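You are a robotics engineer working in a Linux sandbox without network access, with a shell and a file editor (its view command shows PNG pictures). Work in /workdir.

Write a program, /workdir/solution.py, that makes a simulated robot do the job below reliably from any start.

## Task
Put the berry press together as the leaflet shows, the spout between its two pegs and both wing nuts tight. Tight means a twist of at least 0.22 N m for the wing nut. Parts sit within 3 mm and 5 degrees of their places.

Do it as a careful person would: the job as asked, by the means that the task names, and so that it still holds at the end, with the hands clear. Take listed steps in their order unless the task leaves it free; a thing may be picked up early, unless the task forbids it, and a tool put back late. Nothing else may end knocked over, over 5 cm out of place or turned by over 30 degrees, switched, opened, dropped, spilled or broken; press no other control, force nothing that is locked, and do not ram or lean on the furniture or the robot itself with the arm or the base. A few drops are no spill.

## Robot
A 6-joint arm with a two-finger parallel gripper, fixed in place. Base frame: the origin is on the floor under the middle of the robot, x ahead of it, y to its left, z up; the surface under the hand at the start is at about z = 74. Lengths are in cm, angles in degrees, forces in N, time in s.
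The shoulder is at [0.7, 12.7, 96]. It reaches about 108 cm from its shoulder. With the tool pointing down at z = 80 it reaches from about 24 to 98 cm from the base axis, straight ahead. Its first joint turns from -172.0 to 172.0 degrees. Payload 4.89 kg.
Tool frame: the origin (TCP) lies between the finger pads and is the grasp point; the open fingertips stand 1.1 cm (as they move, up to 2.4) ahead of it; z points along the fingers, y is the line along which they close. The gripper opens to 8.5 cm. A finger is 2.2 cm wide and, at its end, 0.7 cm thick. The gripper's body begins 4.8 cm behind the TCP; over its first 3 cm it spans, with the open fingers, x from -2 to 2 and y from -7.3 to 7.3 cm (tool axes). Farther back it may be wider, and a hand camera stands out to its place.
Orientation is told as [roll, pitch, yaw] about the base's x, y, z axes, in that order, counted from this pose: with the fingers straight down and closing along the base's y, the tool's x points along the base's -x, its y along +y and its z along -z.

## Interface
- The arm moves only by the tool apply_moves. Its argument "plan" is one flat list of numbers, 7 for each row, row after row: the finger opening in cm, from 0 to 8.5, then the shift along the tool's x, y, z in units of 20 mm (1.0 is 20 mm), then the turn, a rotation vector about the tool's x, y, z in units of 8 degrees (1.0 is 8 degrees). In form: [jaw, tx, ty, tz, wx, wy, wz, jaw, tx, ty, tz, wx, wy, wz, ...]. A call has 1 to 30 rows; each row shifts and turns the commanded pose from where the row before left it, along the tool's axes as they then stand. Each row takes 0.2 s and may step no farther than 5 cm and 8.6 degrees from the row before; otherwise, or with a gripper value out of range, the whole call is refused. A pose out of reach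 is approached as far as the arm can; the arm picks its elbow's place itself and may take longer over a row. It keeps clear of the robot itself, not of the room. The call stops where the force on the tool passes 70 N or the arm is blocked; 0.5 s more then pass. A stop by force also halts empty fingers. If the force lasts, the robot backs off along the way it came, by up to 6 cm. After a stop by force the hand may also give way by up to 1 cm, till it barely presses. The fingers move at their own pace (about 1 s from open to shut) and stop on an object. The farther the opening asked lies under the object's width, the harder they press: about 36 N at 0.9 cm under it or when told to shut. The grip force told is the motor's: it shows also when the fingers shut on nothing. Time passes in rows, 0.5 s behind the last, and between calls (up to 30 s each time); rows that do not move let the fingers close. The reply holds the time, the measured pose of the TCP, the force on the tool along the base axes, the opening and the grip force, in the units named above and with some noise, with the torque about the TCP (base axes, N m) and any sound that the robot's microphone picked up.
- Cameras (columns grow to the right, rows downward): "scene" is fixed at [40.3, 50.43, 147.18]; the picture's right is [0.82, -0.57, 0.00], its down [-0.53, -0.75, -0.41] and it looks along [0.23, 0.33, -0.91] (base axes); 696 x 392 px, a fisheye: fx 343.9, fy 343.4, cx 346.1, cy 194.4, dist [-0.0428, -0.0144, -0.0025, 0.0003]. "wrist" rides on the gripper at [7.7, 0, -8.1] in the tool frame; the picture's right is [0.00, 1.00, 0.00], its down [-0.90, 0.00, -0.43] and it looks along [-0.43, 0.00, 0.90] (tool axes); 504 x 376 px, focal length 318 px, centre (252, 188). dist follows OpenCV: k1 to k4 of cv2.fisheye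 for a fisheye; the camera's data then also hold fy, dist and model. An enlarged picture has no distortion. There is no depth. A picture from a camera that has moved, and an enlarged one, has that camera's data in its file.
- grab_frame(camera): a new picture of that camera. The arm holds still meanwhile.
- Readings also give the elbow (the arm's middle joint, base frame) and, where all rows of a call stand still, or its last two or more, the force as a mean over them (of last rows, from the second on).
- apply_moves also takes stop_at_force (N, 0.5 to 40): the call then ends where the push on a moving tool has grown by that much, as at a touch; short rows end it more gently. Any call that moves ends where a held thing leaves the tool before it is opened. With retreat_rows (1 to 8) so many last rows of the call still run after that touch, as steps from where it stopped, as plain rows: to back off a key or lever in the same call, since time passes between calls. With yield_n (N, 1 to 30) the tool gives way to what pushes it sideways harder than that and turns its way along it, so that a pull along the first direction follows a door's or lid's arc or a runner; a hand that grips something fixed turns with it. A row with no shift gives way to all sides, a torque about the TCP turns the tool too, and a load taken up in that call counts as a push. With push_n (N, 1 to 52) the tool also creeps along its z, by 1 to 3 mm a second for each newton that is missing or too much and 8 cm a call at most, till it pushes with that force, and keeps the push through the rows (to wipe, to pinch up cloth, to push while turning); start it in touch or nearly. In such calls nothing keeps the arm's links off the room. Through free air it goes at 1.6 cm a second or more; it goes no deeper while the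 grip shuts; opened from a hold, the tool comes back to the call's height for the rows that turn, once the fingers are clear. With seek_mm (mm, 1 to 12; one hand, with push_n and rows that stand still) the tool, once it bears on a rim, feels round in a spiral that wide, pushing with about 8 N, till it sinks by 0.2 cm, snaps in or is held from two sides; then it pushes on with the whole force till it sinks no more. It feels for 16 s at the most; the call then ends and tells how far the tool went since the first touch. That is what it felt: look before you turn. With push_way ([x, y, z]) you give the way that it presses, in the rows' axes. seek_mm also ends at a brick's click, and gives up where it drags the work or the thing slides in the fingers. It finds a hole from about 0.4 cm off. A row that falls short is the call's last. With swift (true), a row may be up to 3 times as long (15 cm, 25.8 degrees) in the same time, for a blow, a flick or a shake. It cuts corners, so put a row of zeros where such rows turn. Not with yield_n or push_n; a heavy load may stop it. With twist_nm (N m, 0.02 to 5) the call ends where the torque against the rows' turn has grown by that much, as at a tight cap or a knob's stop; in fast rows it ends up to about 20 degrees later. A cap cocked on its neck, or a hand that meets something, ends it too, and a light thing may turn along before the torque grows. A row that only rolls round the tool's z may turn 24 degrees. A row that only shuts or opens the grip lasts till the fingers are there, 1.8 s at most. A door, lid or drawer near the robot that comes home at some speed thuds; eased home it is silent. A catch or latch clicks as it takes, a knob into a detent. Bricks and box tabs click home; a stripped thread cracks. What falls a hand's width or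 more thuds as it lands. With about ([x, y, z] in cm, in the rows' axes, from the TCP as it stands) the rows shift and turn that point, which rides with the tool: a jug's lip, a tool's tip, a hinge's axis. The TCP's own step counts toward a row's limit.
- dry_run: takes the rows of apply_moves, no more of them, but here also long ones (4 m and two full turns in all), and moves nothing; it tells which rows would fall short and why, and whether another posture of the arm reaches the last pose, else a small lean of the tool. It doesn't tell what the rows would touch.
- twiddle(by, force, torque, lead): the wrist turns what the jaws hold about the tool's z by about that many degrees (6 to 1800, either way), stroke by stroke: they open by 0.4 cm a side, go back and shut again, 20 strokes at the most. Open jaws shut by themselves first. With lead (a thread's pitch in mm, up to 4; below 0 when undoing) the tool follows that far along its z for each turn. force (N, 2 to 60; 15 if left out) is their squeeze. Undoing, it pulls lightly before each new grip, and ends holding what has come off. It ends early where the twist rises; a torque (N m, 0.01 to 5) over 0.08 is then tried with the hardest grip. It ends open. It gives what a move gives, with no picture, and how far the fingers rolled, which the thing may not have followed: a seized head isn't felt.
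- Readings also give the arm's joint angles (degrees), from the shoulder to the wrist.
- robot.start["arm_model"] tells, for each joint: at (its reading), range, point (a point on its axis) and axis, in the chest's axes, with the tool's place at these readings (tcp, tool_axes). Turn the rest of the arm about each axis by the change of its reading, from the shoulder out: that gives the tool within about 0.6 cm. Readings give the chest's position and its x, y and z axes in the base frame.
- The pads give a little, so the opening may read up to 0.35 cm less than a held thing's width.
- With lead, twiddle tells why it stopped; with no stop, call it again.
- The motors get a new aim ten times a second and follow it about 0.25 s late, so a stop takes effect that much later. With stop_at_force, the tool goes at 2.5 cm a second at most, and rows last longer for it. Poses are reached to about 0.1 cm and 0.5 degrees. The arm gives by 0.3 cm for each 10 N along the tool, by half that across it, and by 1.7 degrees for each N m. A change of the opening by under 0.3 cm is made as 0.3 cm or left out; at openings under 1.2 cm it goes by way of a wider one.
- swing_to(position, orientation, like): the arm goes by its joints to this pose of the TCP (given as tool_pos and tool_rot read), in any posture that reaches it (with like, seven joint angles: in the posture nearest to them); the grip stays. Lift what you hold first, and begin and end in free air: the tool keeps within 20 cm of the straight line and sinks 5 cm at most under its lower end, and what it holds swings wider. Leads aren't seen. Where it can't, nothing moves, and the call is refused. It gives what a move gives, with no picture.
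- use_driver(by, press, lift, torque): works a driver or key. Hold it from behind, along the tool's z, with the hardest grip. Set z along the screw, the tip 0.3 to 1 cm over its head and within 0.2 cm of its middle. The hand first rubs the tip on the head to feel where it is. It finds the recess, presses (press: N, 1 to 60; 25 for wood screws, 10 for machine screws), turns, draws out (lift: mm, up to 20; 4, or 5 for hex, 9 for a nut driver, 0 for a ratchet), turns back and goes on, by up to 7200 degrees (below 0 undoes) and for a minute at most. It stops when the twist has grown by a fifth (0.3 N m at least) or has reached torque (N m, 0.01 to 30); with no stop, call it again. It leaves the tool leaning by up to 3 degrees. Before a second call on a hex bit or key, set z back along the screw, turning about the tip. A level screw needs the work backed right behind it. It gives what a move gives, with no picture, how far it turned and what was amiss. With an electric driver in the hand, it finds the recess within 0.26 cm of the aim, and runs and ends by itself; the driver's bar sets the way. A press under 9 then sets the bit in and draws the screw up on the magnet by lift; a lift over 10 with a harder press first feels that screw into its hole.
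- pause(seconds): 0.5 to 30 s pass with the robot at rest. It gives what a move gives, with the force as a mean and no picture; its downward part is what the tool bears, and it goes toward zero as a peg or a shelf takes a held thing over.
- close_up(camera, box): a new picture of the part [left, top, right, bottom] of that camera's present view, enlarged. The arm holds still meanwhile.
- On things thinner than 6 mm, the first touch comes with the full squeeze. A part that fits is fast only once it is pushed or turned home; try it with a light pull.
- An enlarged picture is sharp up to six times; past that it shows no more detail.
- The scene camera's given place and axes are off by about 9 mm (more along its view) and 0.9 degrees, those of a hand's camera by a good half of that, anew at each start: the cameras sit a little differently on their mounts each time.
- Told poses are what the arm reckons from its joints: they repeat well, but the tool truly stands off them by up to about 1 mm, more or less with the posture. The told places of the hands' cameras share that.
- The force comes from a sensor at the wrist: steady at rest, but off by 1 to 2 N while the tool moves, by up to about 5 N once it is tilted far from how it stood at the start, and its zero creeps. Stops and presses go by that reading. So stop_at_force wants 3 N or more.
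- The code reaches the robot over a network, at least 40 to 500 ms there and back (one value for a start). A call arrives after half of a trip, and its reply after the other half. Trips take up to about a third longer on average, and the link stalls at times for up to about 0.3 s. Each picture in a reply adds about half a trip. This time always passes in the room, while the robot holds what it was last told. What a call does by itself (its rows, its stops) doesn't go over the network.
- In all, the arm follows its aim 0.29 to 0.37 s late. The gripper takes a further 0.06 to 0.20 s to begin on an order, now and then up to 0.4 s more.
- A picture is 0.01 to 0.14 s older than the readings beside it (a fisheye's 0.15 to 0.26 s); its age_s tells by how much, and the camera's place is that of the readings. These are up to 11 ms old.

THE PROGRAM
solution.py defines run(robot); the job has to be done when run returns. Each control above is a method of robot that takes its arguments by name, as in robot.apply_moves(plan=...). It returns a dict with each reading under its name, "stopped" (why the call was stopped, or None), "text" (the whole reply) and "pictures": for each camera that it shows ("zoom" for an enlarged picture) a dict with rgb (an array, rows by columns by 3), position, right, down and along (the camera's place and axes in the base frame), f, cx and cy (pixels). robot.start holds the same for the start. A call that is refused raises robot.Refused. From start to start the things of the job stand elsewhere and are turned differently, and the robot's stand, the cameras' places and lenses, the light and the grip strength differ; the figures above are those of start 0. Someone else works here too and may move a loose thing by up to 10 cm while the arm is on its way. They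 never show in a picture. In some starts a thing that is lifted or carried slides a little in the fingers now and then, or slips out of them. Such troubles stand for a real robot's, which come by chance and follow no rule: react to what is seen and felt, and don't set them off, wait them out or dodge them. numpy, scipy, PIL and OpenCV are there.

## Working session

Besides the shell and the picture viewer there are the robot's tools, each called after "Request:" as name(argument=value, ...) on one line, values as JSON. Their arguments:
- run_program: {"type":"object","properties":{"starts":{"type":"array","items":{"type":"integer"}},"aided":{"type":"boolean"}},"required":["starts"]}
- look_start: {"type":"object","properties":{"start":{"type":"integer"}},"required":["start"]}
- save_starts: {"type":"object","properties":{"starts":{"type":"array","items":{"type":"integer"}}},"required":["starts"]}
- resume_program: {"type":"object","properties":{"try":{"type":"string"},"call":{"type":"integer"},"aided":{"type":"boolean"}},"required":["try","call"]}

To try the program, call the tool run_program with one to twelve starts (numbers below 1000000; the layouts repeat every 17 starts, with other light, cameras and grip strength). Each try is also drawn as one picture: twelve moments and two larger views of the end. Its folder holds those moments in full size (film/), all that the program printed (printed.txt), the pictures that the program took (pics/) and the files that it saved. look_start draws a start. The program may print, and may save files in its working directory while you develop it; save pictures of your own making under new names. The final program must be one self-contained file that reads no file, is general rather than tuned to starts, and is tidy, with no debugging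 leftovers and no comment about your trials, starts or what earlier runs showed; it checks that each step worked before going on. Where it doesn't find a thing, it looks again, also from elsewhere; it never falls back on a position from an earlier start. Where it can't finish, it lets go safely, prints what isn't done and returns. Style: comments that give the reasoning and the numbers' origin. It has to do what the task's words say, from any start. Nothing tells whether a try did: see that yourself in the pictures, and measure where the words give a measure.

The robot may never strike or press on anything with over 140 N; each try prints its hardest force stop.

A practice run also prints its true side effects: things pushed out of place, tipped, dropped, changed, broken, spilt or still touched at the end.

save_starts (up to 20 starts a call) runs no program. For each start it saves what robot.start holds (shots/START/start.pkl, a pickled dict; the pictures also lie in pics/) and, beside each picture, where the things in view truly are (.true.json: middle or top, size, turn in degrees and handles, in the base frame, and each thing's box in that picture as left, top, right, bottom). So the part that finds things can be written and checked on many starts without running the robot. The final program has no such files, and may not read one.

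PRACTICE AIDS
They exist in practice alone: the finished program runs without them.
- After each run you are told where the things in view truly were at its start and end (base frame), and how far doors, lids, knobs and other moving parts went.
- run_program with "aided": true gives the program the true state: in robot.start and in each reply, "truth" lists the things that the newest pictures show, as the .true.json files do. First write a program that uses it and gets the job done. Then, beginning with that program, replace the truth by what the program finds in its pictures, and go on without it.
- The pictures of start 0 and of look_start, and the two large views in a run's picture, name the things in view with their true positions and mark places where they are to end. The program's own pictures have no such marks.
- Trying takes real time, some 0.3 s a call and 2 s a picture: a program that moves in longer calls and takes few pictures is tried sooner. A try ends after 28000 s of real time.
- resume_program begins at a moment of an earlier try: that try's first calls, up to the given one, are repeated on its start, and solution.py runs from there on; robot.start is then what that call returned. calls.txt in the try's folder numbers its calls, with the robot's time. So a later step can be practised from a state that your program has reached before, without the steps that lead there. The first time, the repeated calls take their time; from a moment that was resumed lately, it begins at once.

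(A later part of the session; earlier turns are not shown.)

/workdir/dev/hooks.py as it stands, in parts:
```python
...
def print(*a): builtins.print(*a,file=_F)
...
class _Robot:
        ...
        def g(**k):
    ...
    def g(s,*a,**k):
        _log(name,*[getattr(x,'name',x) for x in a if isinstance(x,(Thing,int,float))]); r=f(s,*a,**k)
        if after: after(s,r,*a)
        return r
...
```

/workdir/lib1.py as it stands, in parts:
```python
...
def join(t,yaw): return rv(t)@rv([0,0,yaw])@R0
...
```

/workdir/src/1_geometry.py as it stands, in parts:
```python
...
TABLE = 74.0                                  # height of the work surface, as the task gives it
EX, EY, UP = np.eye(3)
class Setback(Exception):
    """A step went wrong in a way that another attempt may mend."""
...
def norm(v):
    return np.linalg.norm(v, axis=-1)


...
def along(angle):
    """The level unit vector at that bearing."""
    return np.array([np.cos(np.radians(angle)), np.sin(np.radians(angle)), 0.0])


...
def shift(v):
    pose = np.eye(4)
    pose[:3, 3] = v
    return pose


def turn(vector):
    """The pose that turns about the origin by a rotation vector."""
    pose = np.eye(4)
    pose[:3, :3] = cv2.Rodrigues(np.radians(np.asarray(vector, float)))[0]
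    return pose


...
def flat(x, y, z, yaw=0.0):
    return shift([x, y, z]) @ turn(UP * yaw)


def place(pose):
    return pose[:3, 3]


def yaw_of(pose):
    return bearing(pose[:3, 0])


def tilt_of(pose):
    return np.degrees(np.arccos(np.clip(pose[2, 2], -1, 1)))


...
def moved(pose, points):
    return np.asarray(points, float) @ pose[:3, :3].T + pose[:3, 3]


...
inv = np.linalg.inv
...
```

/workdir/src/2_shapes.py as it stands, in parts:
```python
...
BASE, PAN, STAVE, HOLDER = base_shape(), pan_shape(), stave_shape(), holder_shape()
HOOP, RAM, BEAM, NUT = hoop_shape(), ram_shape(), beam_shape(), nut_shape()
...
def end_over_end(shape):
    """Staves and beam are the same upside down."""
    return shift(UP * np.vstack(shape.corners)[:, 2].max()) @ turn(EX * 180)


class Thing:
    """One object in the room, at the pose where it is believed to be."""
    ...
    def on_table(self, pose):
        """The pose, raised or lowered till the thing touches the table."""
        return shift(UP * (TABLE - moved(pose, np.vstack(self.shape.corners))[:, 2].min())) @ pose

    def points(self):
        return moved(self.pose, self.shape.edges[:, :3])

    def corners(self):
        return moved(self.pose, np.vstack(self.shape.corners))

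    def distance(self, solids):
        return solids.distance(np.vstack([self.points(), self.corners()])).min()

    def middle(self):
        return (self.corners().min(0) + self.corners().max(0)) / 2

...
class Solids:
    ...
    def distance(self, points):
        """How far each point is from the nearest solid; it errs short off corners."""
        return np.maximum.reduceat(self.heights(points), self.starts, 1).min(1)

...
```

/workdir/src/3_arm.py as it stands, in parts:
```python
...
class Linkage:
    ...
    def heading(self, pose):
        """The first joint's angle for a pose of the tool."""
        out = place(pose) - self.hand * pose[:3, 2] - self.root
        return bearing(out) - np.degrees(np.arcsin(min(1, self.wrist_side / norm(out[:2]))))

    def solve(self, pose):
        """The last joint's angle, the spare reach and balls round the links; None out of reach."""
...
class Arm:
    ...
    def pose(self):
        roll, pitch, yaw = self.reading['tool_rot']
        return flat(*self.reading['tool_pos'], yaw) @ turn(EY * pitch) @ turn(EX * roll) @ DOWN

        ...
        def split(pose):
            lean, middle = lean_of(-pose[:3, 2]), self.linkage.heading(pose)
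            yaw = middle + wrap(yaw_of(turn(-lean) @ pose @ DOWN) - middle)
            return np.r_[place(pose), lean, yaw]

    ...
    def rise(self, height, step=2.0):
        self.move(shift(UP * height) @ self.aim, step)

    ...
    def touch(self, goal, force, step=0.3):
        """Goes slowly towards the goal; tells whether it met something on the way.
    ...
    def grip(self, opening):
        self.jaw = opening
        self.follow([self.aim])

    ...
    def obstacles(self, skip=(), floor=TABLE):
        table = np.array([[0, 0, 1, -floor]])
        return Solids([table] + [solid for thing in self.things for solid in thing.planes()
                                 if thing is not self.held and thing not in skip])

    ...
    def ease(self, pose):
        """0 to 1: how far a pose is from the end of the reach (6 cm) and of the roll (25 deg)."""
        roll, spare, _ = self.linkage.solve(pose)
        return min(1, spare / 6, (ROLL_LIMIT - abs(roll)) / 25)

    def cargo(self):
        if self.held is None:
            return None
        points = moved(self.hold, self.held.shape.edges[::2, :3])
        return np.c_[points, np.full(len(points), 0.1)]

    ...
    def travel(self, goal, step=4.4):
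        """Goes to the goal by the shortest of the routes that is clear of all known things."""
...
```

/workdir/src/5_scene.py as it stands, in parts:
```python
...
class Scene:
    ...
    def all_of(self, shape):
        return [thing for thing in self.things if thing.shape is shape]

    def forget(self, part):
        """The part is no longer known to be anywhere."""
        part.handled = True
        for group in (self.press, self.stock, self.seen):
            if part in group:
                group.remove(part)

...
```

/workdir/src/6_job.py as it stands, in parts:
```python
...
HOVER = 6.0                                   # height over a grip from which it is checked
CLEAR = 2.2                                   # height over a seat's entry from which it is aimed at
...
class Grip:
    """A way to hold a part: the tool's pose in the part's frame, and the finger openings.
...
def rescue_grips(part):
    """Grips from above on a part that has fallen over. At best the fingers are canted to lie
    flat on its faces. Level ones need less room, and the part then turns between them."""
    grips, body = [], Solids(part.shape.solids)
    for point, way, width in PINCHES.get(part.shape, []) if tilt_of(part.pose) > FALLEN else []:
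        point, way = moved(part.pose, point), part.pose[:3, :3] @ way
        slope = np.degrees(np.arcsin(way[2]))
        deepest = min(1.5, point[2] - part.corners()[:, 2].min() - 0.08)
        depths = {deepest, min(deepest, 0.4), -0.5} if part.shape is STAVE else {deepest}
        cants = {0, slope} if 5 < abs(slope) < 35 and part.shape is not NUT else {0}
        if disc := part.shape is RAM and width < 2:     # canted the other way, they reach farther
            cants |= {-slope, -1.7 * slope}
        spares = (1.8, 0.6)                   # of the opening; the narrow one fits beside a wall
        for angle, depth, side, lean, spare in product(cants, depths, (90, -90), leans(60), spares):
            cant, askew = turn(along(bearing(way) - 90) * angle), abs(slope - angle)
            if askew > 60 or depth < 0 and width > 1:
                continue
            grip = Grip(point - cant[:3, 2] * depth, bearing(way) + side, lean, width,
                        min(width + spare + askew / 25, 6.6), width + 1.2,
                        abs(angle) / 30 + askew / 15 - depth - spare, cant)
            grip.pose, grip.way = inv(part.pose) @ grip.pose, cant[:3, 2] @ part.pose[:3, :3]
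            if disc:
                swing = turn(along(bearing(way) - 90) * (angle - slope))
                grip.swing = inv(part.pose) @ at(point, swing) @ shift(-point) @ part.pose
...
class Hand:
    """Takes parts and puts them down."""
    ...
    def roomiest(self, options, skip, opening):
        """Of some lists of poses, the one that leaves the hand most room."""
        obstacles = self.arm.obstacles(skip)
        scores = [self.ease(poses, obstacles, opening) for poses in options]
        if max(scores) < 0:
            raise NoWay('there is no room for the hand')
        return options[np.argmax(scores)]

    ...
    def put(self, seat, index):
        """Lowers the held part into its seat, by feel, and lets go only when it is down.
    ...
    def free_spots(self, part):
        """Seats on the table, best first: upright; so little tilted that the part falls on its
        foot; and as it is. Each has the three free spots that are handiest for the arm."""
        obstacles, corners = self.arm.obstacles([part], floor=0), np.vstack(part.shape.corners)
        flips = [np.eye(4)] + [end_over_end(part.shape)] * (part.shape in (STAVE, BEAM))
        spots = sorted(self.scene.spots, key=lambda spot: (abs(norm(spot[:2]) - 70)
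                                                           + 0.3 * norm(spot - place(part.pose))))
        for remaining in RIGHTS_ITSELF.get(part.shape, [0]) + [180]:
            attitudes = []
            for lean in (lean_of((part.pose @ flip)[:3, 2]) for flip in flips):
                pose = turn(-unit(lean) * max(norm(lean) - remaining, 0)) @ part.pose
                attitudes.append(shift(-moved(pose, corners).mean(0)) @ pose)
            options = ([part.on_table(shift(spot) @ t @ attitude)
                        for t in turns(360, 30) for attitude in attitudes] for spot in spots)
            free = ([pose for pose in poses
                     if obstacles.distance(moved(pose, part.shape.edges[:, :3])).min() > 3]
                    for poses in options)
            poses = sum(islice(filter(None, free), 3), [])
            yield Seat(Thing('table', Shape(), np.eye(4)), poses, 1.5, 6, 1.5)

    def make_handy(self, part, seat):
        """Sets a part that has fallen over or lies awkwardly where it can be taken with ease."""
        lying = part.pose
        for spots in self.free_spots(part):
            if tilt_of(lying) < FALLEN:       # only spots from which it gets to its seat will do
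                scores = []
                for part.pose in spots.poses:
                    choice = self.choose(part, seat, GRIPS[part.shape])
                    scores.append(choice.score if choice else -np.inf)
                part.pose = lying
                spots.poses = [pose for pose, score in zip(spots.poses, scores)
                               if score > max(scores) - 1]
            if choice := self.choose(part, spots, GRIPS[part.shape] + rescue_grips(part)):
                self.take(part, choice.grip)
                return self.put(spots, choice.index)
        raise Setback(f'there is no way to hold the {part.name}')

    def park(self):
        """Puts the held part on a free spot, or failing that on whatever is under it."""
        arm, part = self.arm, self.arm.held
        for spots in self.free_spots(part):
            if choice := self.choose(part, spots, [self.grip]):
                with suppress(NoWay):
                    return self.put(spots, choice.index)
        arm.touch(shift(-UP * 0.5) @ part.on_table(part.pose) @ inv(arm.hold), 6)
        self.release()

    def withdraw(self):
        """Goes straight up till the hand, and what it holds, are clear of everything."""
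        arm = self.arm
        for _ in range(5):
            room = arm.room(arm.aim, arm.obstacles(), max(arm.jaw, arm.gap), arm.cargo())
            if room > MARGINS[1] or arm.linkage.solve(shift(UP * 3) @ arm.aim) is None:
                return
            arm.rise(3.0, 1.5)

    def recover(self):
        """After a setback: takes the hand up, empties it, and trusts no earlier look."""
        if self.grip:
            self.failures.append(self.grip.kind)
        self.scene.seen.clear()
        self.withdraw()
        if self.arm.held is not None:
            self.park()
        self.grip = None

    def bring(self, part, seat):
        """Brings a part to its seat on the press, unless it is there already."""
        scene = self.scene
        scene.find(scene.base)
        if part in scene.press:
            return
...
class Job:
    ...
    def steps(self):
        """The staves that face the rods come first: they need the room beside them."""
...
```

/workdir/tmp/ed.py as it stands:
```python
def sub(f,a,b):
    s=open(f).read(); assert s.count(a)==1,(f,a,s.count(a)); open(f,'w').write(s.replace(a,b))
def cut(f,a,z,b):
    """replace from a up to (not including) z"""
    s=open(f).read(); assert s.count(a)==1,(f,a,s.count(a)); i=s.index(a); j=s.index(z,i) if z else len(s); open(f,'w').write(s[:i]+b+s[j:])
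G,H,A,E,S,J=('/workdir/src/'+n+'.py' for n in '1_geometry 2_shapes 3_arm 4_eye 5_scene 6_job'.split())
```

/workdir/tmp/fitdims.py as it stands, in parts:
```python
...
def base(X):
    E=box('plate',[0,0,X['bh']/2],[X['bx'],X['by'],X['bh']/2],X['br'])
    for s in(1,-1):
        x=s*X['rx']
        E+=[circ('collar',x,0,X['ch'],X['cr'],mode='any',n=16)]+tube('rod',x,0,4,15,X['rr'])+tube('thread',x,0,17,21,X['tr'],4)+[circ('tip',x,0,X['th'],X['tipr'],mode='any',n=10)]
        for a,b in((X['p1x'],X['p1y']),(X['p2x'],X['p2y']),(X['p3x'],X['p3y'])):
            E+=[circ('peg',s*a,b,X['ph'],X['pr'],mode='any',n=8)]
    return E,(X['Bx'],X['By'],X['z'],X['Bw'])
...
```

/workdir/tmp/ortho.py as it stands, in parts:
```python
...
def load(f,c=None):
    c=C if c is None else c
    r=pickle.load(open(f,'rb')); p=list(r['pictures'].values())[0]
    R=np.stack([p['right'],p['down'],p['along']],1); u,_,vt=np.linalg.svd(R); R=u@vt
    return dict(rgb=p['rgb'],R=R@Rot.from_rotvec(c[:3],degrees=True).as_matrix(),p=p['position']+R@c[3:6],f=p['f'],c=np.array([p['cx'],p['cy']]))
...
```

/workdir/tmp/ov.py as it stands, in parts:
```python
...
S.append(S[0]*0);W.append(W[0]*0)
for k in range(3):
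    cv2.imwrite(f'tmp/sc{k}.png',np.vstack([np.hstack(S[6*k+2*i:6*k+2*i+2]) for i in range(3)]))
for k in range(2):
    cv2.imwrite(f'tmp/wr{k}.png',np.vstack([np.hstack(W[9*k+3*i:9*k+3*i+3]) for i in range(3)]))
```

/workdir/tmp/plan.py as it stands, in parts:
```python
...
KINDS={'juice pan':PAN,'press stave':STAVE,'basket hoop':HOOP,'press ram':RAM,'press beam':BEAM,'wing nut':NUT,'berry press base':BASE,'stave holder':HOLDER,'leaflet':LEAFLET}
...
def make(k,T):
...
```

```bash
cd /workdir/tmp && cat > mc_any.py <<'E'
from plan import *
import plan
from multiprocessing import Pool
runs=sorted(glob.glob('/workdir/runs/08[13]_start*/state14.pkl'))
def one(a):
    f,seed,kind=a; rg=np.random.default_rng(seed); dn=f[:-12]
    step={'beam':13,'stave':int(rg.integers(2,10)),'hoop':11,'pan':1,'nut':14,'nutup':14,'beamup':13}[kind]
    d=pickle.load(open(f'{dn}/state{step}.pkl','rb')); st=STARTS[dn]; T=pickle.load(open('/workdir/runs/083_start122/truth0.pkl','rb'))
    class F2(Fake):
        def __init__(s,k): s.start=st; s.P=None; s.gap=8.5; s.t=0; s.calls=0
    plan.Fake=F2
    job=make(0,T); sc=job.scene
    sc.things[:]=[Thing(n,KINDS[k],p) for n,k,p in d['things']]; TT=sc.things
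    sc.press=[TT[i] for i in d['press']]; sc.stock=[TT[i] for i in d['stock']]; sc.spots=d['spots']; sc.base,sc.holder=sc.all_of(BASE)+sc.all_of(HOLDER)
    part=sc.stock[0] if kind=='stave' else job.one({'be':BEAM,'ho':HOOP,'pa':PAN,'nu':NUT}[kind[:2]]); sc.forget(part)
    att={'beam':turn(EX*90),'stave':turn(EX*90),'nut':turn(EY*NUTTILT)}.get(kind,np.eye(4))
    p0=place(part.pose); ob=job.arm.obstacles([part],floor=0)
    while True:
        u=rg.uniform(0,1); p=p0*(1-u)+place(sc.base.pose)*u+np.r_[rg.normal(0,7,2),0]
        part.pose=part.on_table(flat(*p,rg.uniform(0,360))@att)
        if ob.distance(part.points()).min()>0.05: break
    out=[]; tk=job.hand.take; p=part.middle(); head=f"{dn[-3:]}/{seed} r{norm((p-job.arm.linkage.root)[:2]):.0f} gap{ob.distance(part.points()).min():.1f} base{moved(inv(sc.base.pose),p)[:2]}"
    def take(q,g): out.append(f"{g.kind[0]}/{g.kind[2]}/{g.cost:.1f}"); return tk(q,g)
    job.hand.take=take; rl=job.hand.release
    def release():
        t=tilt_of(part.pose); out.append(f">{t:.0f}"); rl()
        if t>135: part.pose=part.pose@end_over_end(part.shape); t=180-t
        if 3<t<45: part.pose=flat(*place(part.pose)[:2],TABLE,yaw_of(part.pose))
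    job.hand.release=release
    s=job.steps()[step]
    try: s[1](*s[2:]); ok='ok'
    except Setback as e: ok='FAIL '+str(e)[:40]
    return head,ok,' '.join(out)
NUTTILT=50
STARTS={f[:-12]:pickle.load(open(f[:-12]+'/log.pkl','rb'))['start'] for f in runs}
if __name__=='__main__':
    for kind in sys.argv[2:]:
        with Pool(2) as P: R=P.map(one,[(f,i*100+k,kind) for i,f in enumerate(runs) for k in range(int(sys.argv[1]))],1)
        print(kind,sum(r[1]=='ok' for r in R),'of',len(R))
        for r in R:
            if r[1]!='ok': print('  ',*r,flush=True)
E
OMP_NUM_THREADS=1 OPENBLAS_NUM_THREADS=1 timeout 570 python3 mc_any.py 3 beam beamup hoop pan nutup stave
```

```text
beam 0 of 69
   103/0 r79 gap1.1 base[25.4  4.5] FAIL there is no way to bring the beam to its 2.2/0/-3.3 >90 2.2/0/-3.3 >90 2.2/0/-3.3 >90 2.2/0/-3.3 >90
   103/1 r81 gap6.0 base[29.9  2.5] FAIL there is no way to bring the beam to its 2.2/0/-3.3 >90 2.2/0/-3.3 >90 2.2/0/-3.3 >90 2.2/0/-3.3 >90
   103/2 r86 gap0.3 base[40.9 -2.6] FAIL there is no way to bring the beam to its 2.2/0/-3.3 >90 2.2/0/-3.3 >90 2.2/0/-3.3 >90 2.2/0/-3.3 >90
   104/100 r69 gap1.9 base[31.9 -9.2] FAIL there is no way to bring the beam to its 2.2/0/-3.3 >90 2.2/0/-3.3 >90 2.2/0/-3.3 >90 2.2/0/-3.3 >90
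   104/101 r77 gap1.5 base[24.5  6.1] FAIL there is no way to bring the beam to its 2.2/0/-3.3 >90 2.2/0/-3.3 >90 2.2/0/-3.3 >90 2.2/0/-3.3 >90
   104/102 r70 gap6.9 base[25. -2.] FAIL there is no way to bring the beam to its 2.2/0/-3.3 >90 2.2/0/-3.3 >90 2.2/0/-3.3 >90 2.2/0/-3.3 >90
   105/200 r62 gap6.6 base[ 20.3 -15.7] FAIL there is no way to bring the beam to its 2.2/0/-3.3 >90 2.2/0/-3.3 >90 2.2/0/-3.3 >90 2.2/0/-3.3 >90
   105/201 r65 gap13.0 base[ 27.8 -17. ] FAIL there is no way to bring the beam to its 2.2/0/-3.3 >90 2.2/0/-3.3 >90 2.2/0/-3.3 >90 2.2/0/-3.3 >90
   105/202 r75 gap0.6 base[15.9  0.8] FAIL there is no way to bring the beam to its 2.2/15/-2.8 >90 2.2/0/-3.3 >90 2.2/0/-3.3 >90 2.2/0/-3.3 >90
   106/300 r76 gap6.1 base[24.  -9.5] FAIL there is no way to bring the beam to its 2.2/0/-3.3 >90 2.2/0/-3.3 >90 2.2/0/-3.3 >90 2.2/0/-3.3 >90
   106/301 r77 gap0.5 base[14.7  1.4] FAIL there is no way to hold the beam 
   106/302 r63 gap0.9 base[ 13.1 -18.3] FAIL there is no way to bring the beam to its 2.2/0/-3.3 >90 2.2/0/-3.3 >90 2.2/0/-3.3 >90 2.2/0/-3.3 >90
   107/400 r76 gap1.9 base[22.4 10.4] FAIL there is no way to bring the beam to its 2.2/0/-3.3 >90 2.2/0/-3.3 >90 2.2/0/-3.3 >90 2.2/0/-3.3 >90
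   107/401 r70 gap7.7 base[32.5 -0.9] FAIL there is no way to bring the beam to its 2.2/0/-3.3 >90 2.2/0/-3.3 >90 2.2/0/-3.3 >90 2.2/0/-3.3 >90
   107/402 r72 gap3.9 base[28.8  4.2] FAIL there is no way to bring the beam to its 2.2/0/-3.3 >90 2.2/0/-3.3 >90 2.2/0/-3.3 >90 2.2/0/-3.3 >90
   108/500 r84 gap7.9 base[31.1  7.2] FAIL there is no way to bring the beam to its 2.2/0/-3.3 >90 2.2/0/-3.3 >90 2.2/0/-3.3 >90 2.2/0/-3.3 >90
   108/501 r74 gap0.6 base[25.  -0.8] FAIL there is no way to bring the beam to its 2.2/0/-3.3 >90 2.2/0/-3.3 >90 2.2/0/-3.3 >90 2.2/0/-3.3 >90
   108/502 r71 gap3.8 base[25.9 -5.4] FAIL there is no way to bring the beam to its 2.2/0/-3.3 >90 2.2/0/-3.3 >90 2.2/0/-3.3 >90 2.2/0/-3.3 >90
   109/600 r70 gap3.8 base[33.4 -4. ] FAIL there is no way to bring the beam to its 2.2/0/-3.3 >90 2.2/0/-3.3 >90 2.2/0/-3.3 >90 2.2/0/-3.3 >90
   109/601 r80 gap5.0 base[38.3  4.7] FAIL there is no way to bring the beam to its 2.2/0/-3.3 >90 2.2/0/-3.3 >90 2.2/0/-3.3 >90 2.2/0/-3.3 >90
   109/602 r68 gap0.7 base[15.3  3.1] FAIL there is no way to bring the beam to its 2.2/-15/-1.6 >90 2.2/0/-3.3 >90 2.2/0/-3.3 >90 2.2/0/-3.3 >90
   110/700 r90 gap1.4 base[26.3  9.7] FAIL there is no way to bring the beam to its 2.2/0/-3.3 >90 2.2/0/-3.3 >90 2.2/0/-3.3 >90 2.2/0/-3.3 >90
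   110/701 r83 gap3.3 base[31.9 -1.2] FAIL there is no way to bring the beam to its 2.2/0/-3.3 >90 2.2/0/-3.3 >90 2.2/0/-3.3 >90 2.2/0/-3.3 >90
   110/702 r91 gap2.0 base[45.8 -1.3] FAIL there is no way to bring the beam to its 2.2/0/-3.3 >90 2.2/0/-3.3 >90 2.2/0/-3.3 >90 2.2/0/-3.3 >90
   111/800 r56 gap9.0 base[ 13.4 -31. ] FAIL there is no way to bring the beam to its 2.2/0/-3.3 >90 2.2/0/-3.3 >90 2.2/0/-3.3 >90 2.2/0/-3.3 >90
   111/801 r83 gap2.0 base[19.6 -1.1] FAIL there is no way to bring the beam to its 2.2/0/-3.3 >90 2.2/0/-3.3 >90 2.2/0/-3.3 >90 2.2/0/-3.3 >90
   111/802 r65 gap8.4 base[ 15.7 -20.9] FAIL there is no way to bring the beam to its 2.2/0/-3.3 >90 2.2/0/-3.3 >90 2.2/0/-3.3 >90 2.2/0/-3.3 >90
   112/900 r67 gap8.4 base[ 23.5 -13.4] FAIL there is no way to bring the beam to its 2.2/0/-3.3 >90 2.2/0/-3.3 >90 2.2/0/-3.3 >90 2.2/0/-3.3 >90
   112/901 r71 gap8.7 base[ 25.4 -10.1] FAIL there is no way to bring the beam to its 2.2/0/-3.3 >90 2.2/0/-3.3 >90 2.2/0/-3.3 >90 2.2/0/-3.3 >90
   112/902 r47 gap8.5 base[ 13.5 -32.2] FAIL there is no way to bring the beam to its 2.2/0/-3.3 >90 2.2/0/-3.3 >90 2.2/0/-3.3 >90 2.2/0/-3.3 >90
   113/1000 r84 gap8.0 base[30.7  2.2] FAIL there is no way to bring the beam to its 2.2/0/-3.3 >90 2.2/0/-3.3 >90 2.2/0/-3.3 >90 2.2/0/-3.3 >90
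   113/1001 r81 gap8.4 base[27.2  0.9] FAIL there is no way to bring the beam to its 2.2/0/-3.3 >90 2.2/0/-3.3 >90 2.2/0/-3.3 >90 2.2/0/-3.3 >90
   113/1002 r89 gap6.1 base[30.9  8.4] FAIL there is no way to bring the beam to its 2.2/0/-3.3 >90 2.2/0/-3.3 >90 2.2/0/-3.3 >90 2.2/0/-3.3 >90
   t46/1100 r82 gap4.3 base[29.3 11.1] FAIL there is no way to bring the beam to its 2.2/0/-3.3 >90 2.2/0/-3.3 >90 2.2/0/-3.3 >90 2.2/0/-3.3 >90
   t46/1101 r74 gap5.4 base[36.2 -3.9] FAIL there is no way to bring the beam to its 2.2/0/-3.3 >90 2.2/0/-3.3 >90 2.2/0/-3.3 >90 2.2/0/-3.3 >90
   t46/1102 r75 gap0.9 base[40.  -6.6] FAIL there is no way to bring the beam to its 2.2/0/-3.3 >90 2.2/0/-3.3 >90 2.2/0/-3.3 >90 2.2/0/-3.3 >90
   114/1200 r72 gap3.4 base[31.1 -1.6] FAIL there is no way to bring the beam to its 2.2/0/-3.3 >90 2.2/0/-3.3 >90 2.2/0/-3.3 >90 2.2/0/-3.3 >90
   114/1201 r78 gap9.3 base[34.6  2.2] FAIL there is no way to bring the beam to its 2.2/0/-3.3 >90 2.2/0/-3.3 >90 2.2/0/-3.3 >90 2.2/0/-3.3 >90
   114/1202 r71 gap5.8 base[26.4 -0.2] FAIL there is no way to bring the beam to its 2.2/0/-3.3 >90 2.2/0/-3.3 >90 2.2/0/-3.3 >90 2.2/0/-3.3 >90
   115/1300 r91 gap1.2 base[41.3 -1.4] FAIL there is no way to bring the beam to its 2.2/-15/-2.8 >90 2.2/0/-3.3 >90 2.2/0/-3.3 >90 2.2/0/-3.3 >90
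   115/1301 r87 gap4.1 base[21.8  9.1] FAIL there is no way to bring the beam to its 2.2/-15/-2.8 >90 2.2/0/-3.3 >90 2.2/0/-3.3 >90 2.2/0/-3.3 >90
   115/1302 r89 gap7.9 base[26.8  7.6] FAIL there is no way to bring the beam to its 2.2/0/-3.3 >90 2.2/0/-3.3 >90 2.2/0/-3.3 >90 2.2/0/-3.3 >90
   116/1400 r100 gap3.6 base[26.9 19. ] FAIL there is no way to hold the beam 
   116/1401 r81 gap0.7 base[18.6  1. ] FAIL there is no way to bring the beam to its 2.2/15/-2.8 >90 2.2/0/-3.3 >90 2.2/0/-3.3 >90 2.2/0/-3.3 >90
   116/1402 r78 gap10.5 base[25.4 -6. ] FAIL there is no way to bring the beam to its 2.2/0/-3.3 >90 2.2/0/-3.3 >90 2.2/0/-3.3 >90 2.2/0/-3.3 >90
   117/1500 r47 gap3.5 base[ 20.8 -18.8] FAIL there is no way to bring the beam to its 2.2/0/-3.3 >90 2.2/0/-3.3 >90 2.2/0/-3.3 >90 2.2/0/-3.3 >90
   117/1501 r65 gap5.6 base[23.4  1. ] FAIL there is no way to bring the beam to its 2.2/0/-3.3 >90 2.2/0/-3.3 >90 2.2/0/-3.3 >90 2.2/0/-3.3 >90
   117/1502 r57 gap10.3 base[ 27.7 -11.4] FAIL there is no way to bring the beam to its 2.2/0/-3.3 >90 2.2/0/-3.3 >90 2.2/0/-3.3 >90 2.2/0/-3.3 >90
   118/1600 r62 gap3.0 base[ 17.4 -10.6] FAIL there is no way to bring the beam to its 2.2/0/-3.3 >90 2.2/0/-3.3 >90 2.2/0/-3.3 >90 2.2/0/-3.3 >90
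   118/1601 r79 gap3.1 base[28.7  2.9] FAIL there is no way to bring the beam to its 2.2/0/-3.3 >90 2.2/0/-3.3 >90 2.2/0/-3.3 >90 2.2/0/-3.3 >90
   118/1602 r83 gap1.2 base[29.8  6.4] FAIL there is no way to bring the beam to its 2.2/0/-3.3 >90 2.2/0/-3.3 >90 2.2/0/-3.3 >90 2.2/0/-3.3 >90
   119/1700 r94 gap5.4 base[46.4 10.4] FAIL there is no way to bring the beam to its 2.2/15/-2.8 >90 2.2/0/-3.3 >90 2.2/0/-3.3 >90 2.2/0/-3.3 >90
   119/1701 r82 gap0.4 base[34.5  4.1] FAIL there is no way to bring the beam to its 2.2/0/-3.3 >90 2.2/0/-3.3 >90 2.2/0/-3.3 >90 2.2/0/-3.3 >90
   119/1702 r92 gap0.8 base[48.   6.5] FAIL there is no way to bring the beam to its 2.2/15/-2.8 >90 2.2/0/-3.3 >90 2.2/0/-3.3 >90 2.2/0/-3.3 >90
   120/1800 r77 gap7.0 base[22.4  4.4] FAIL there is no way to bring the beam to its 2.2/-15/-2.8 >90 2.2/0/-3.3 >90 2.2/0/-3.3 >90 2.2/0/-3.3 >90
   120/1801 r81 gap4.6 base[28.9  3.4] FAIL there is no way to bring the beam to its 2.2/0/-3.3 >90 2.2/0/-3.3 >90 2.2/0/-3.3 >90 2.2/0/-3.3 >90
   120/1802 r82 gap6.0 base[28.8  5.4] FAIL there is no way to bring the beam to its 2.2/0/-3.3 >90 2.2/0/-3.3 >90 2.2/0/-3.3 >90 2.2/0/-3.3 >90
   121/1900 r66 gap2.9 base[18.8 -3. ] FAIL there is no way to bring the beam to its 2.2/0/-3.3 >90 2.2/0/-3.3 >90 2.2/0/-3.3 >90 2.2/0/-3.3 >90
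   121/1901 r67 gap1.7 base[15.7 -0.5] FAIL there is no way to bring the beam to its 2.2/15/-1.6 >90 2.2/0/-3.3 >90 2.2/0/-3.3 >90 2.2/0/-3.3 >90
   121/1902 r79 gap3.6 base[37.9 -0.4] FAIL there is no way to bring the beam to its 2.2/0/-3.3 >90 2.2/0/-3.3 >90 2.2/0/-3.3 >90 2.2/0/-3.3 >90
   123/2000 r89 gap7.3 base[32.2  0.5] FAIL there is no way to bring the beam to its 2.2/0/-3.3 >90 2.2/0/-3.3 >90 2.2/0/-3.3 >90 2.2/0/-3.3 >90
   123/2001 r97 gap9.5 base[38.   5.6] FAIL there is no way to bring the beam to its 2.2/-15/-2.8 >90 2.2/0/-3.3 >90 2.2/0/-3.3 >90 2.2/0/-3.3 >90
   123/2002 r86 gap8.9 base[31.2 -3.2] FAIL there is no way to bring the beam to its 2.2/0/-3.3 >90 2.2/0/-3.3 >90 2.2/0/-3.3 >90 2.2/0/-3.3 >90
   124/2100 r62 gap1.6 base[22.4 -4.2] FAIL there is no way to bring the beam to its 2.2/0/-3.3 >90 2.2/0/-3.3 >90 2.2/0/-3.3 >90 2.2/0/-3.3 >90
   124/2101 r83 gap0.4 base[26.9 16.5] FAIL there is no way to bring the beam to its 2.2/0/-3.3 >90 2.2/0/-3.3 >90 2.2/0/-3.3 >90 2.2/0/-3.3 >90
   124/2102 r88 gap7.7 base[51.4  8. ] FAIL there is no way to bring the beam to its 2.2/0/-3.3 >90 2.2/0/-3.3 >90 2.2/0/-3.3 >90 2.2/0/-3.3 >90
   125/2200 r80 gap1.0 base[25.9  5.6] FAIL there is no way to bring the beam to its 2.2/0/-3.3 >90 2.2/0/-3.3 >90 2.2/0/-3.3 >90 2.2/0/-3.3 >90
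   125/2201 r81 gap3.6 base[23.3  8.4] FAIL there is no way to bring the beam to its 2.2/0/-3.3 >90 2.2/0/-3.3 >90 2.2/0/-3.3 >90 2.2/0/-3.3 >90
   125/2202 r81 gap1.2 base[39.8 -5.5] FAIL there is no way to bring the beam to its 2.2/0/-3.3 >90 2.2/0/-3.3 >90 2.2/0/-3.3 >90 2.2/0/-3.3 >90
beamup 67 of 69
   105/202 r71 gap1.3 base[15.8 -3.8] FAIL there is no way to hold the beam 
   116/1400 r101 gap3.5 base[26.4 20. ] FAIL there is no way to hold the beam 
hoop 69 of 69
pan 68 of 69
   111/802 r89 gap1.1 base[23.6  4. ] FAIL there is no clear way for the arm 2.12/0/0.1
nutup 64 of 69
   105/200 r71 gap0.3 base[13.8 -2.8] FAIL there is no way to hold the wing nut 
   111/801 r89 gap5.7 base[19.2  6.4] FAIL there is no clear way for the arm 2.16/45/1.9
   115/1302 r86 gap1.1 base[13.5 11.7] FAIL there is no way to hold the wing nut 
   116/1400 r108 gap11.6 base[35.5 22.5] FAIL there is no way to hold the wing nut 
   121/1900 r72 gap0.6 base[14.1  6.3] FAIL there is no way to hold the wing nut 
stave 64 of 69
   103/2 r58 gap0.3 base[-15.5   3.5] FAIL there is no way to hold the stave 
   105/201 r78 gap2.0 base[-21.5   6.7] FAIL there is no clear way for the arm 3.8/-30/-1.2
   108/500 r49 gap1.0 base[ -6.8 -12.5] FAIL there is no way to hold the stave 
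   116/1402 r60 gap0.9 base[ -2.8 -12.4] FAIL there is no way to hold the stave 
   123/2000 r67 gap0.2 base[-18.2  10. ] FAIL there is no way to hold the stave <string>:525: UserWarning: Gimbal lock detected. Setting third angle to zero since it is not possible to uniquely determine all angles.
<string>:525: UserWarning: Gimbal lock detected. Setting third angle to zero since it is not possible to uniquely determine all angles.
```

```bash
cd /workdir && cat dev/lay.py; sed -n '/^class Thing/,$p' src/2_shapes.py | head -50; sed -n '/^def tool_pose/,/^$/p' src/1_geometry.py
```

```text
# tips the held part over, low down, on a free spot (STEPS, SALT)
_aim2=Hand.aim_at
def aim_at(s,seat,index):
    done=DEV.setdefault('laid',set()); arm=s.arm; part=arm.held
    if seat.bearer.name!='table' and DEV['step'] in STEPS and DEV['step'] not in done:
        done.add(DEV['step']); r=np.random.default_rng(int(abs(s.scene.base.pose[0,3])*10)+SALT+DEV['step']); obs=arm.obstacles(floor=0)
        for _ in range(400):
            spot=s.scene.spots[r.integers(len(s.scene.spots))]
            if obs.distance(spot[None]+UP)[0]<9 or norm(spot[:2])>92: continue
            axis=EX if part.shape is BEAM else along(r.uniform(0,360))
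            P=shift(UP*(1 if part.shape is RAM else r.uniform(.3,4)))@part.on_table(shift(spot)@turn(UP*r.uniform(0,360))@turn(axis*r.choice([-1,1])*(72 if part.shape is not NUT else 66))); g=P@inv(arm.hold)
            if arm.room(g,arm.obstacles(),arm.gap+1,arm.cargo())<0.3: continue
            try: arm.travel(g,3.0)
            except NoWay: continue
            _log('DROP',np.round(spot,1)); arm.reading=arm.robot.apply_moves(plan=[arm.gap+1,0,0,0,0,0,0]*5); arm.jaw=arm.gap; arm.held=None; part.pose=part.on_table(P); arm.rise(8); raise Setback('laid down')
    return _aim2(s,seat,index)
Hand.aim_at=aim_at
class Thing:
    """One object in the room, at the pose where it is believed to be."""

    def __init__(self, name, shape, pose):
        self.name, self.shape, self.pose = name, shape, pose
        self.handled = False                  # once it was, it may lie any way up

    def on_table(self, pose):
        """The pose, raised or lowered till the thing touches the table."""
        return shift(UP * (TABLE - moved(pose, np.vstack(self.shape.corners))[:, 2].min())) @ pose

    def points(self):
        return moved(self.pose, self.shape.edges[:, :3])

    def corners(self):
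        return moved(self.pose, np.vstack(self.shape.corners))

    def distance(self, solids):
        return solids.distance(np.vstack([self.points(), self.corners()])).min()

    def middle(self):
        return (self.corners().min(0) + self.corners().max(0)) / 2

    def planes(self):
        back = inv(self.pose)
        return [solid @ back for solid in self.shape.solids]


def carry(group, pose):
    """Gives the first thing a new pose; the others keep their places on it."""
    step = pose @ inv(group[0].pose)
    for thing in group:
        thing.pose = step @ thing.pose


class Solids:
    """Many convex solids in one array, for quick tests of distance and of sight."""

    def __init__(self, solids):
        self.planes = np.vstack(solids)
        self.starts = np.cumsum([0] + [len(solid) for solid in solids[:-1]])

    def heights(self, points):
        return points @ self.planes[:, :3].T + self.planes[:, 3]

    def distance(self, points):
        """How far each point is from the nearest solid; it errs short off corners."""
        return np.maximum.reduceat(self.heights(points), self.starts, 1).min(1)

    def hide(self, points, eye, shrink):
def tool_pose(x, y, z, yaw=0.0, lean=0.0):
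    """Fingers down, closing across the yaw; a positive lean points them ahead along the yaw."""
    return flat(x, y, z, yaw) @ DOWN @ turn(-EY * lean)
```

```bash
cd /workdir/tmp && cat > e89.py <<'E'
from ed import *
sub(J,'''        depths = {deepest, min(deepest, 0.4), -0.5} if part.shape is STAVE else {deepest}
''','''        depths = {deepest, min(deepest, 0.4), -0.5} if part.shape in (STAVE, BEAM) else {deepest}
''')
sub(J,"depth < 0 and width > 1:","depth < 0 and width > 3:")
sub(J,'''                return self.put(spots, choice.index)
        raise Setback(f'there is no way to hold the {part.name}')
''','''                return self.put(spots, choice.index)
        self.nudge(part)

    def nudge(self, part):
        """Pushes a part that cannot be held by 8 cm, with the shut fingertips: to where there is
        more room beside it and over it, and rather towards the robot and the table's middle."""
        arm, points, middle = self.arm, part.points(), part.middle()
        others, low = arm.obstacles([part], floor=0), part.corners()[:, 2].min()

        def gain(way):
            end = middle + 8 * way
            room = min(others.distance(points + 8 * way).min(), 4)
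            room += min(others.distance(end[None] + UP * 12)[0], 8) / 2
            astray = norm(np.array(self.scene.spots) - end).min() + max(norm(end[:2]), 75)
            return room - astray / 4

        for way in sorted(map(along, range(0, 360, 15)), key=gain, reverse=True):
            if min(others.distance(points + far * way).min() for far in (2, 5, 8)) < -0.3:
                continue
            in_line = np.abs((points - middle) @ np.cross(UP, way)) < 1.1
            behind = ((points[in_line] - middle) @ way).min() - 1.8
            tips = [np.r_[(middle + (behind + far) * way)[:2], low + height]
                    for far, height in ((0, HOVER), (0, 0.25), (4, 0.25), (8.7, 0.25))]
            options = [[Grip(tip, yaw, lean, 0, 0, 0).pose for tip in tips]
                       for lean in (0, 20, 40) for yaw in range(0, 360, 45)]
            with suppress(NoWay):
                above, start, _, end = self.roomiest(options, [part], 0)
                arm.grip(0.0)
                arm.travel(above)
                if arm.touch(start, 6):
                    raise Setback(f'the fingers met something beside the {part.name}')
                arm.touch(end, 10, 0.5)
                arm.rise(HOVER, 1.5)
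                part.pose = shift(8 * way) @ part.pose
                return self.scene.forget(part)
        raise Setback(f'there is no way to hold the {part.name}')
''')
s=open('mc_any.py').read()
s=s.replace("'nutup':14,","'nutup':14,'nutside':14,").replace("'nut':turn","'nutside':turn(EX*90),'nut':turn").replace("        for r in R:\n            if r[1]!='ok':","        for r in [r for r in R if r[1]!='ok' or 'N' in r[2]][:8]:\n            if 1:")
s=s.replace("    s=job.steps()[step]","    nd=job.hand.nudge; job.hand.nudge=lambda q:(out.append('N'),nd(q))\n    s=job.steps()[step]")
open('mc_any.py','w').write(s)
E
python3 e89.py; OMP_NUM_THREADS=1 OPENBLAS_NUM_THREADS=1 timeout 575 python3 mc_any.py 3 beamup nutup nutside stave beam 2>&1 | grep -v Gimbal
```

```text
beamup 69 of 69
   105/202 r71 gap1.3 base[15.8 -3.8] ok N 3.6/0/0.0 >0
   116/1400 r101 gap3.5 base[26.4 20. ] ok N N 3.6/0/0.0 >0
nutup 65 of 69
   105/200 r71 gap0.3 base[13.8 -2.8] FAIL there is no way to hold the wing nut N
   111/801 r89 gap5.7 base[19.2  6.4] FAIL there is no clear way for the arm 2.16/45/1.9
   115/1302 r86 gap1.1 base[13.5 11.7] FAIL there is no way to hold the wing nut N
   116/1400 r108 gap11.6 base[35.5 22.5] FAIL there is no way to hold the wing nut N
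   121/1900 r72 gap0.6 base[14.1  6.3] ok N 2.16/-15/0.5 >0
nutside 64 of 69
   109/602 r73 gap4.6 base[18.   7.6] FAIL there is no way to bring the wing nut to 4.8/15/-2.3 >90 4.8/15/-2.3 >90 4.8/15/-2.3 >90 4.8/15/-2.3 >90
   115/1302 r85 gap0.4 base[12.5 10.9] FAIL there is no way to hold the wing nut N
   116/1400 r107 gap12.3 base[36.  21.1] FAIL there is no way to hold the wing nut N
   123/2000 r64 gap0.2 base[  9.9 -11.5] ok N 4.8/0/-2.8 >20 2.16/0/0.0 >0
   124/2101 r92 gap6.0 base[24.5 27.3] FAIL there is no way to bring the wing nut to 4.8/15/-2.3 >90 4.8/15/-2.3 >90 4.8/15/-2.3 >90 4.8/15/-2.3 >90
   124/2102 r101 gap28.1 base[47. 27.] FAIL there is no way to bring the wing nut to 4.8/45/-1.3 >90 1.8/15/-2.3 >90 1.8/15/-2.3 >90 1.8/15/-2.3 >90
stave 66 of 69
   103/2 r58 gap0.3 base[-15.5   3.5] ok N 3.8/15/-1.7 >0 1.0/0/0.0 >0
   105/201 r78 gap2.0 base[-21.5   6.7] FAIL there is no clear way for the arm 3.8/-30/-1.2
   108/500 r49 gap1.0 base[ -6.8 -12.5] ok N 3.8/0/-2.2 >0 1.0/0/0.0 >0
   116/1402 r60 gap0.9 base[ -2.8 -12.4] FAIL there is no way to hold the stave N
   123/2000 r67 gap0.2 base[-18.2  10. ] FAIL there is no way to hold the stave N
beam 69 of 69
   116/1400 r100 gap3.6 base[26.9 19. ] ok N 2.2/0/-3.3 >90 2.2/0/-2.2 >140 3.6/0/0.0 >0
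```

```bash
cd /workdir/tmp && cat > e90.py <<'E'
from ed import *
sub(J,"for lean in (0, 20, 40) for yaw in range(0, 360, 45)]","for lean in (0, 20, 40, 60) for yaw in range(0, 360, 30)]")
sub(J,'''        foot; and as it is. Each has the three free spots that are handiest for the arm."""''','''        foot; and as it is, but turned round. Each has the three free spots that are handiest."""''')
sub(J,'''            options = ([part.on_table(shift(spot) @ t @ attitude)
                        for t in turns(360, 30) for attitude in attitudes] for spot in spots)''','''            options = ([part.on_table(flat(*spot, 180 * (remaining == 180)) @ t @ attitude)
                        for t in turns(360, 30) for attitude in attitudes] for spot in spots)''')
s=open('mc_any.py').read()
s=s.replace("""    try: s[1](*s[2:]); ok='ok'
    except Setback as e: ok='FAIL '+str(e)[:40]
""","""    for k in range(3):
        try:
            if k: job.hand.recover()
            s[1](*s[2:]); ok='ok'; break
        except Setback as e: ok='FAIL '+str(e)[:40]; out.append('S')
""").replace("r[1]!='ok' or 'N' in r[2]","r[1]!='ok' or 'S' in r[2]").replace("print('  ',*r,flush=True)","print('  ',' '.join(r)[:170],flush=True)")
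open('mc_any.py','w').write(s)
E
python3 e90.py; OMP_NUM_THREADS=1 OPENBLAS_NUM_THREADS=1 timeout 575 python3 mc_any.py 5 nutup nutside stave pan 2>&1 | grep -v Gimbal
```

```text
nutup 108 of 115
   105/200 r71 gap0.3 base[13.8 -2.8] FAIL there is no way to hold the wing nut N S N S N S
   109/604 r99 gap0.3 base[33.7 28.6] FAIL there is no way to hold the wing nut N S N S N S
   110/703 r76 gap1.9 base[15.5  0.2] ok 2.16/30/1.4 S >0 2.16/0/0.0 >0
   110/704 r85 gap3.3 base[-3.3 13.9] ok 2.16/15/0.9 S 2.16/-15/0.9 S 4.9/15/1.5 >0
   111/801 r89 gap5.7 base[19.2  6.4] FAIL there is no clear way for the arm 2.16/45/1.9 S 2.16/-45/1.9 S 2.16/45/1.9 S
   111/804 r88 gap1.9 base[ 2.3 13.7] FAIL there is no way to hold the wing nut N S N S N S
   t46/1103 r59 gap0.2 base[14.8 -6.6] ok 2.16/-15/0.9 S 2.16/15/0.9 >0
   116/1400 r108 gap11.6 base[35.5 22.5] FAIL there is no way to hold the wing nut N S N S N S
nutside 106 of 115
   109/602 r73 gap4.6 base[18.   7.6] FAIL there is no way to bring the wing nut to 4.8/15/-2.3 >90 4.8/15/-2.3 >90 4.8/15/-2.3 >90 4.8/15/-2.3 >90 S 4.8/15/-2.3 >90 4.8/15/
   109/604 r97 gap0.4 base[33.8 27. ] FAIL there is no way to hold the wing nut N S N S N S
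   110/703 r76 gap0.1 base[14.  -0.1] FAIL there is no way to hold the wing nut N S N S N S
   110/704 r86 gap4.0 base[-3.6 15.3] FAIL there is no way to hold the wing nut N S N S N S
   111/804 r88 gap2.4 base[ 1.  14.3] FAIL there is no way to hold the wing nut N S N S N S
   114/1204 r94 gap19.4 base[45.8 14.1] FAIL there is no clear way for the arm 1.8/15/-2.3 >90 4.8/-30/-1.8 S >90 4.8/30/-1.8 S >90 4.8/-30/-1.8 S
   115/1302 r85 gap0.4 base[12.5 10.9] FAIL there is no way to hold the wing nut N S N S N S
   116/1400 r107 gap12.3 base[36.  21.1] FAIL there is no way to hold the wing nut N S N S N S
stave 112 of 115
   105/201 r78 gap2.0 base[-21.5   6.7] FAIL there is no clear way for the arm 3.8/-30/-1.2 S >90 3.8/30/-1.2 S >90 3.8/-30/-1.2 S
   116/1402 r60 gap0.9 base[ -2.8 -12.4] FAIL there is no way to hold the stave N S N S N S
   123/2000 r67 gap0.2 base[-18.2  10. ] FAIL there is no way to hold the stave N S N S N S
pan 114 of 115
   111/802 r89 gap1.1 base[23.6  4. ] ok 2.12/0/0.1 S >0 2.12/0/0.1 >0
   111/804 r108 gap0.3 base[38.6 15.8] FAIL there is no way to hold the pan N N S N S N S
```

```bash
cd /workdir/tmp && cat > d1.py <<'E'
import mc_any,plan
from mc_any import *
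np.set_printoptions(precision=2)
_put=Hand.put
def put(s,seat,index):
    a=s.arm; g=seat.pose(index,seat.entry+CLEAR)@inv(a.hold); L=a.linkage
    def d(P):
        so=L.solve(P); return f"{place(P)} z{P[:3,2]} roll{so[0]:.0f} spare{so[1]:.1f} room{a.room(P,a.obstacles(),a.gap,a.cargo()):.1f}" if so else 'unsolv'
    print('put',seat.bearer.name,index,len(seat.poses),'ax',a.held.pose[:3,2],'\n   from',d(a.aim),'\n   to',d(g)); return _put(s,seat,index)
Hand.put=put
for seed,kind in ((602,'nutside'),(1204,'nutside'),(201,'stave')):
    import io,contextlib
    b=io.StringIO()
    with contextlib.redirect_stdout(b): r=one((runs[seed//100],seed,kind))
    print(r[0]); print('\n'.join(b.getvalue().split('\n')[:9]))
E
python3 d1.py 2>&1 | grep -v Gimbal
```

```text
109/602 r73 gap4.6 base[18.05  7.64]
put table 6 36 ax [-0.65  0.76  0.  ] 
   from [73.19 28.84 80.45] z[-0.17  0.2  -0.97] roll-123 spare17.0 room2.8 
   to [68.14 23.74 80.15] z[-0.17  0.2  -0.97] roll-126 spare23.3 room2.1
put table 6 36 ax [-0.65  0.76 -0.  ] 
   from [68.14 23.74 80.45] z[-0.17  0.2  -0.97] roll-126 spare23.3 room2.1 
   to [68.14 23.74 80.15] z[-0.17  0.2  -0.97] roll-126 spare23.3 room2.1
put table 6 36 ax [-0.65  0.76 -0.  ] 
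   from [68.14 23.74 80.45] z[-0.17  0.2  -0.97] roll-126 spare23.3 room2.1 
   to [68.14 23.74 80.15] z[-0.17  0.2  -0.97] roll-126 spare23.3 room2.1
114/1204 r94 gap19.4 base[45.81 14.12]
put table 10 36 ax [-0.48 -0.88  0.  ] 
   from [ 78.82 -58.74  80.71] z[ 0.23 -0.12 -0.97] roll-19 spare4.8 room3.9 
   to [ 66.09 -32.78  80.41] z[-0.01  0.26 -0.97] roll-136 spare20.2 room3.3
put table 0 36 ax [1.   0.02 0.  ] 
   from [ 67.61 -32.46  80.5 ] z[-0.5  -0.01 -0.87] roll-31 spare10.7 room2.3 
   to [ 65.24 -32.51  80.84] z[ 0.64  0.01 -0.77] roll-45 spare37.6 room2.3
put table 0 36 ax [1.   0.02 0.  ] 
   from [ 67.61 -32.46  80.5 ] z[-0.5  -0.01 -0.87] roll-31 spare10.7 room2.3 
   to [ 65.24 -32.51  80.84] z[ 0.64  0.01 -0.77] roll-45 spare37.6 room2.3
105/201 r78 gap2.0 base[-21.45   6.73]
put table 1 52 ax [-0.96 -0.27 -0.  ] 
   from [52.17 63.19 80.6 ] z[-0.48 -0.14 -0.87] roll21 spare2.8 room2.1 
   to [35.69 72.   83.69] z[ 0.83  0.24 -0.5 ] roll35 spare22.7 room1.0
put table 1 52 ax [-0.96 -0.27 -0.  ] 
   from [52.17 63.19 80.6 ] z[-0.48 -0.14 -0.87] roll21 spare2.8 room2.1 
   to [35.69 72.   83.69] z[ 0.83  0.24 -0.5 ] roll35 spare22.7 room1.0
put table 4 20 ax [-0.96 -0.27 -0.  ] 
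   from [52.17 63.19 80.6 ] z[-0.48 -0.14 -0.87] roll21 spare2.8 room2.1 
   to [82.2  27.64 80.3 ] z[-0.14  0.48 -0.87] roll74 spare11.3 room2.6
```

```bash
cd /workdir/tmp && cat > e91.py <<'E'
from ed import *
sub(J,'''        spots = sorted(self.scene.spots, key=lambda spot: (abs(norm(spot[:2]) - 70)
                                                           + 0.3 * norm(spot - place(part.pose))))
''','''        spots = np.array(self.scene.spots)    # handy is: in mid reach, roomy, and near by
        room = np.minimum(obstacles.distance(spots + UP * 10), 15)
        far = np.abs(norm(spots[:, :2]) - 72) / 2 + 0.3 * norm(spots - place(part.pose))
        spots = spots[np.argsort(far - room)]
''')
E
python3 e91.py; OMP_NUM_THREADS=1 OPENBLAS_NUM_THREADS=1 timeout 575 python3 mc_any.py 4 nutside stave pan 2>&1 | grep -v Gimbal
```

```text
nutside 89 of 92
   110/703 r76 gap0.1 base[14.  -0.1] FAIL there is no way to hold the wing nut N S N S N S
   115/1302 r85 gap0.4 base[12.5 10.9] FAIL there is no way to hold the wing nut N S N S N S
   116/1400 r107 gap12.3 base[36.  21.1] FAIL there is no way to hold the wing nut N S N S N S
stave 90 of 92
   105/201 r78 gap2.0 base[-21.5   6.7] ok 3.8/-30/-1.2 S >90 3.8/15/-1.7 >180 1.0/0/0.0 >0
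   116/1402 r60 gap0.9 base[ -2.8 -12.4] FAIL there is no way to hold the stave N S N S N S
   123/2000 r67 gap0.2 base[-18.2  10. ] FAIL there is no way to hold the stave N S N S N S
pan 92 of 92
   111/802 r89 gap1.1 base[23.6  4. ] ok 2.12/0/0.1 S >0 2.12/0/0.1 >0
```

```bash
cd /workdir/tmp && export OMP_NUM_THREADS=1 OPENBLAS_NUM_THREADS=1; timeout 280 python3 mc_ram.py 1 5 2>&1 | grep -E "^disc|FAIL" | cut -c1-100;  timeout 280 python3 plan.py 2>&1 | grep -c "press is together"; timeout 100 python3 mc_any.py 1 beam 2>&1 | grep -v Gimbal
```

```text
disc 1 116 of 120
   108 r85 stem24 gap8.2 FAIL there is no way to hold the ra side 0.011 at [ 79.79367294  42.3860382
   110 r77 stem-84 gap5.8 FAIL the camera finds no place to s side -0.869 at [24.44262983 72.3278884
   113 r92 stem-7 gap15.2 FAIL there is no clear way for the  side -0.006 at [72.93911707 65.3837667
   118 r70 stem23 gap12.9 FAIL the arm stopped short (out of  side -0.910 at [50.56742766 54.5118552
17
beam 23 of 23
```

```bash
cd /workdir/tmp && cat > e92.py <<'E'
from ed import *
sub(A,'''        """0 to 1: how far a pose is from the end of the reach (6 cm) and of the roll (25 deg)."""
        roll, spare, _ = self.linkage.solve(pose)
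''','''        """0 to 1: how far a pose is from the end of the reach (6 cm) and of the roll (25 deg).
        One that points over 45 degrees sideways is too hard to get to and away from."""
        if abs(pose[:3, 2] @ along(self.linkage.heading(pose) + 90)) > 0.72:
            return -np.inf
        roll, spare, _ = self.linkage.solve(pose)
''')
E
python3 e92.py; export OMP_NUM_THREADS=1 OPENBLAS_NUM_THREADS=1; timeout 400 python3 mc_ram.py 1 8 2>&1 | grep -E "^disc|FAIL" | cut -c1-100;  timeout 170 python3 mc_any.py 1 beam stave nutside 2>&1 | grep -v Gimbal; python3 - <<'E'
import pickle,collections
R=pickle.load(open('mc1.pkl','rb')); print(collections.Counter((r[2].split()[0].rsplit('/',1)[0],r[2].split()[1]) for r in R if r[1]=='ok'))
E
```

```text
disc 1 181 of 192
   103 r89 stem-33 gap15.0 FAIL there is no way to hold the ra side 0.057 at [ 86.20627807 -20.69138
   103 r71 stem-96 gap4.6 FAIL the camera finds no place to s side -0.672 at [72.46297372 -5.5752439
   108 r64 stem-82 gap4.5 FAIL the camera finds no place to s side -0.610 at [48.7537061  48.4026210
   108 r85 stem24 gap8.2 FAIL there is no way to hold the ra side 0.011 at [ 79.79367294  42.3860382
   111 r71 stem-49 gap5.9 FAIL the camera finds no place to s side -0.680 at [79.45977513 -0.8346020
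   113 r92 stem-7 gap15.2 FAIL there is no clear way for the  side -0.006 at [72.93911707 65.3837667
   t46 r71 stem-132 gap2.5 FAIL the camera finds no place to s side 0.514 at [73.836377    8.8714554
   118 r70 stem23 gap12.9 FAIL the camera finds no place to s side -0.720 at [45.05009516 61.9252337
   120 r74 stem-68 gap4.0 FAIL the camera finds no place to s side -0.670 at [72.57944114 -5.5433724
   121 r65 stem94 gap2.4 FAIL the camera finds no place to s side -0.679 at [45.41009987 54.0994277 
   122 r109 stem-94 gap21.2 FAIL there is no way to hold the ra side 0.048 at [ 49.09835804  84.1410
beam 23 of 23
stave 22 of 23
   114/1200 r61 gap0.1 base[-18.2   1.8] ok 3.8/30/-1.2 >180 S 3.8/0/-3.3 >180 1.0/0/0.0 >0
   123/2000 r67 gap0.2 base[-18.2  10. ] FAIL there is no way to hold the stave N S N S N S
nutside 22 of 23
   116/1400 r107 gap12.3 base[36.  21.1] FAIL there is no way to hold the wing nut N S N S N S
Counter({('3.2/-45', '>0'): 76, ('3.2/45', '>0'): 26, ('3.2/15', '>0'): 24, ('1.9/0', '>30'): 20, ('3.2/30', '>0'): 17, ('3.2/-15', '>30'): 8, ('3.2/0', '>30'): 4, ('1.9/15', '>30'): 3, ('1.9/-30', '>30'): 1, ('1.9/30', '>30'): 1, ('3.2/-30', '>30'): 1})
```

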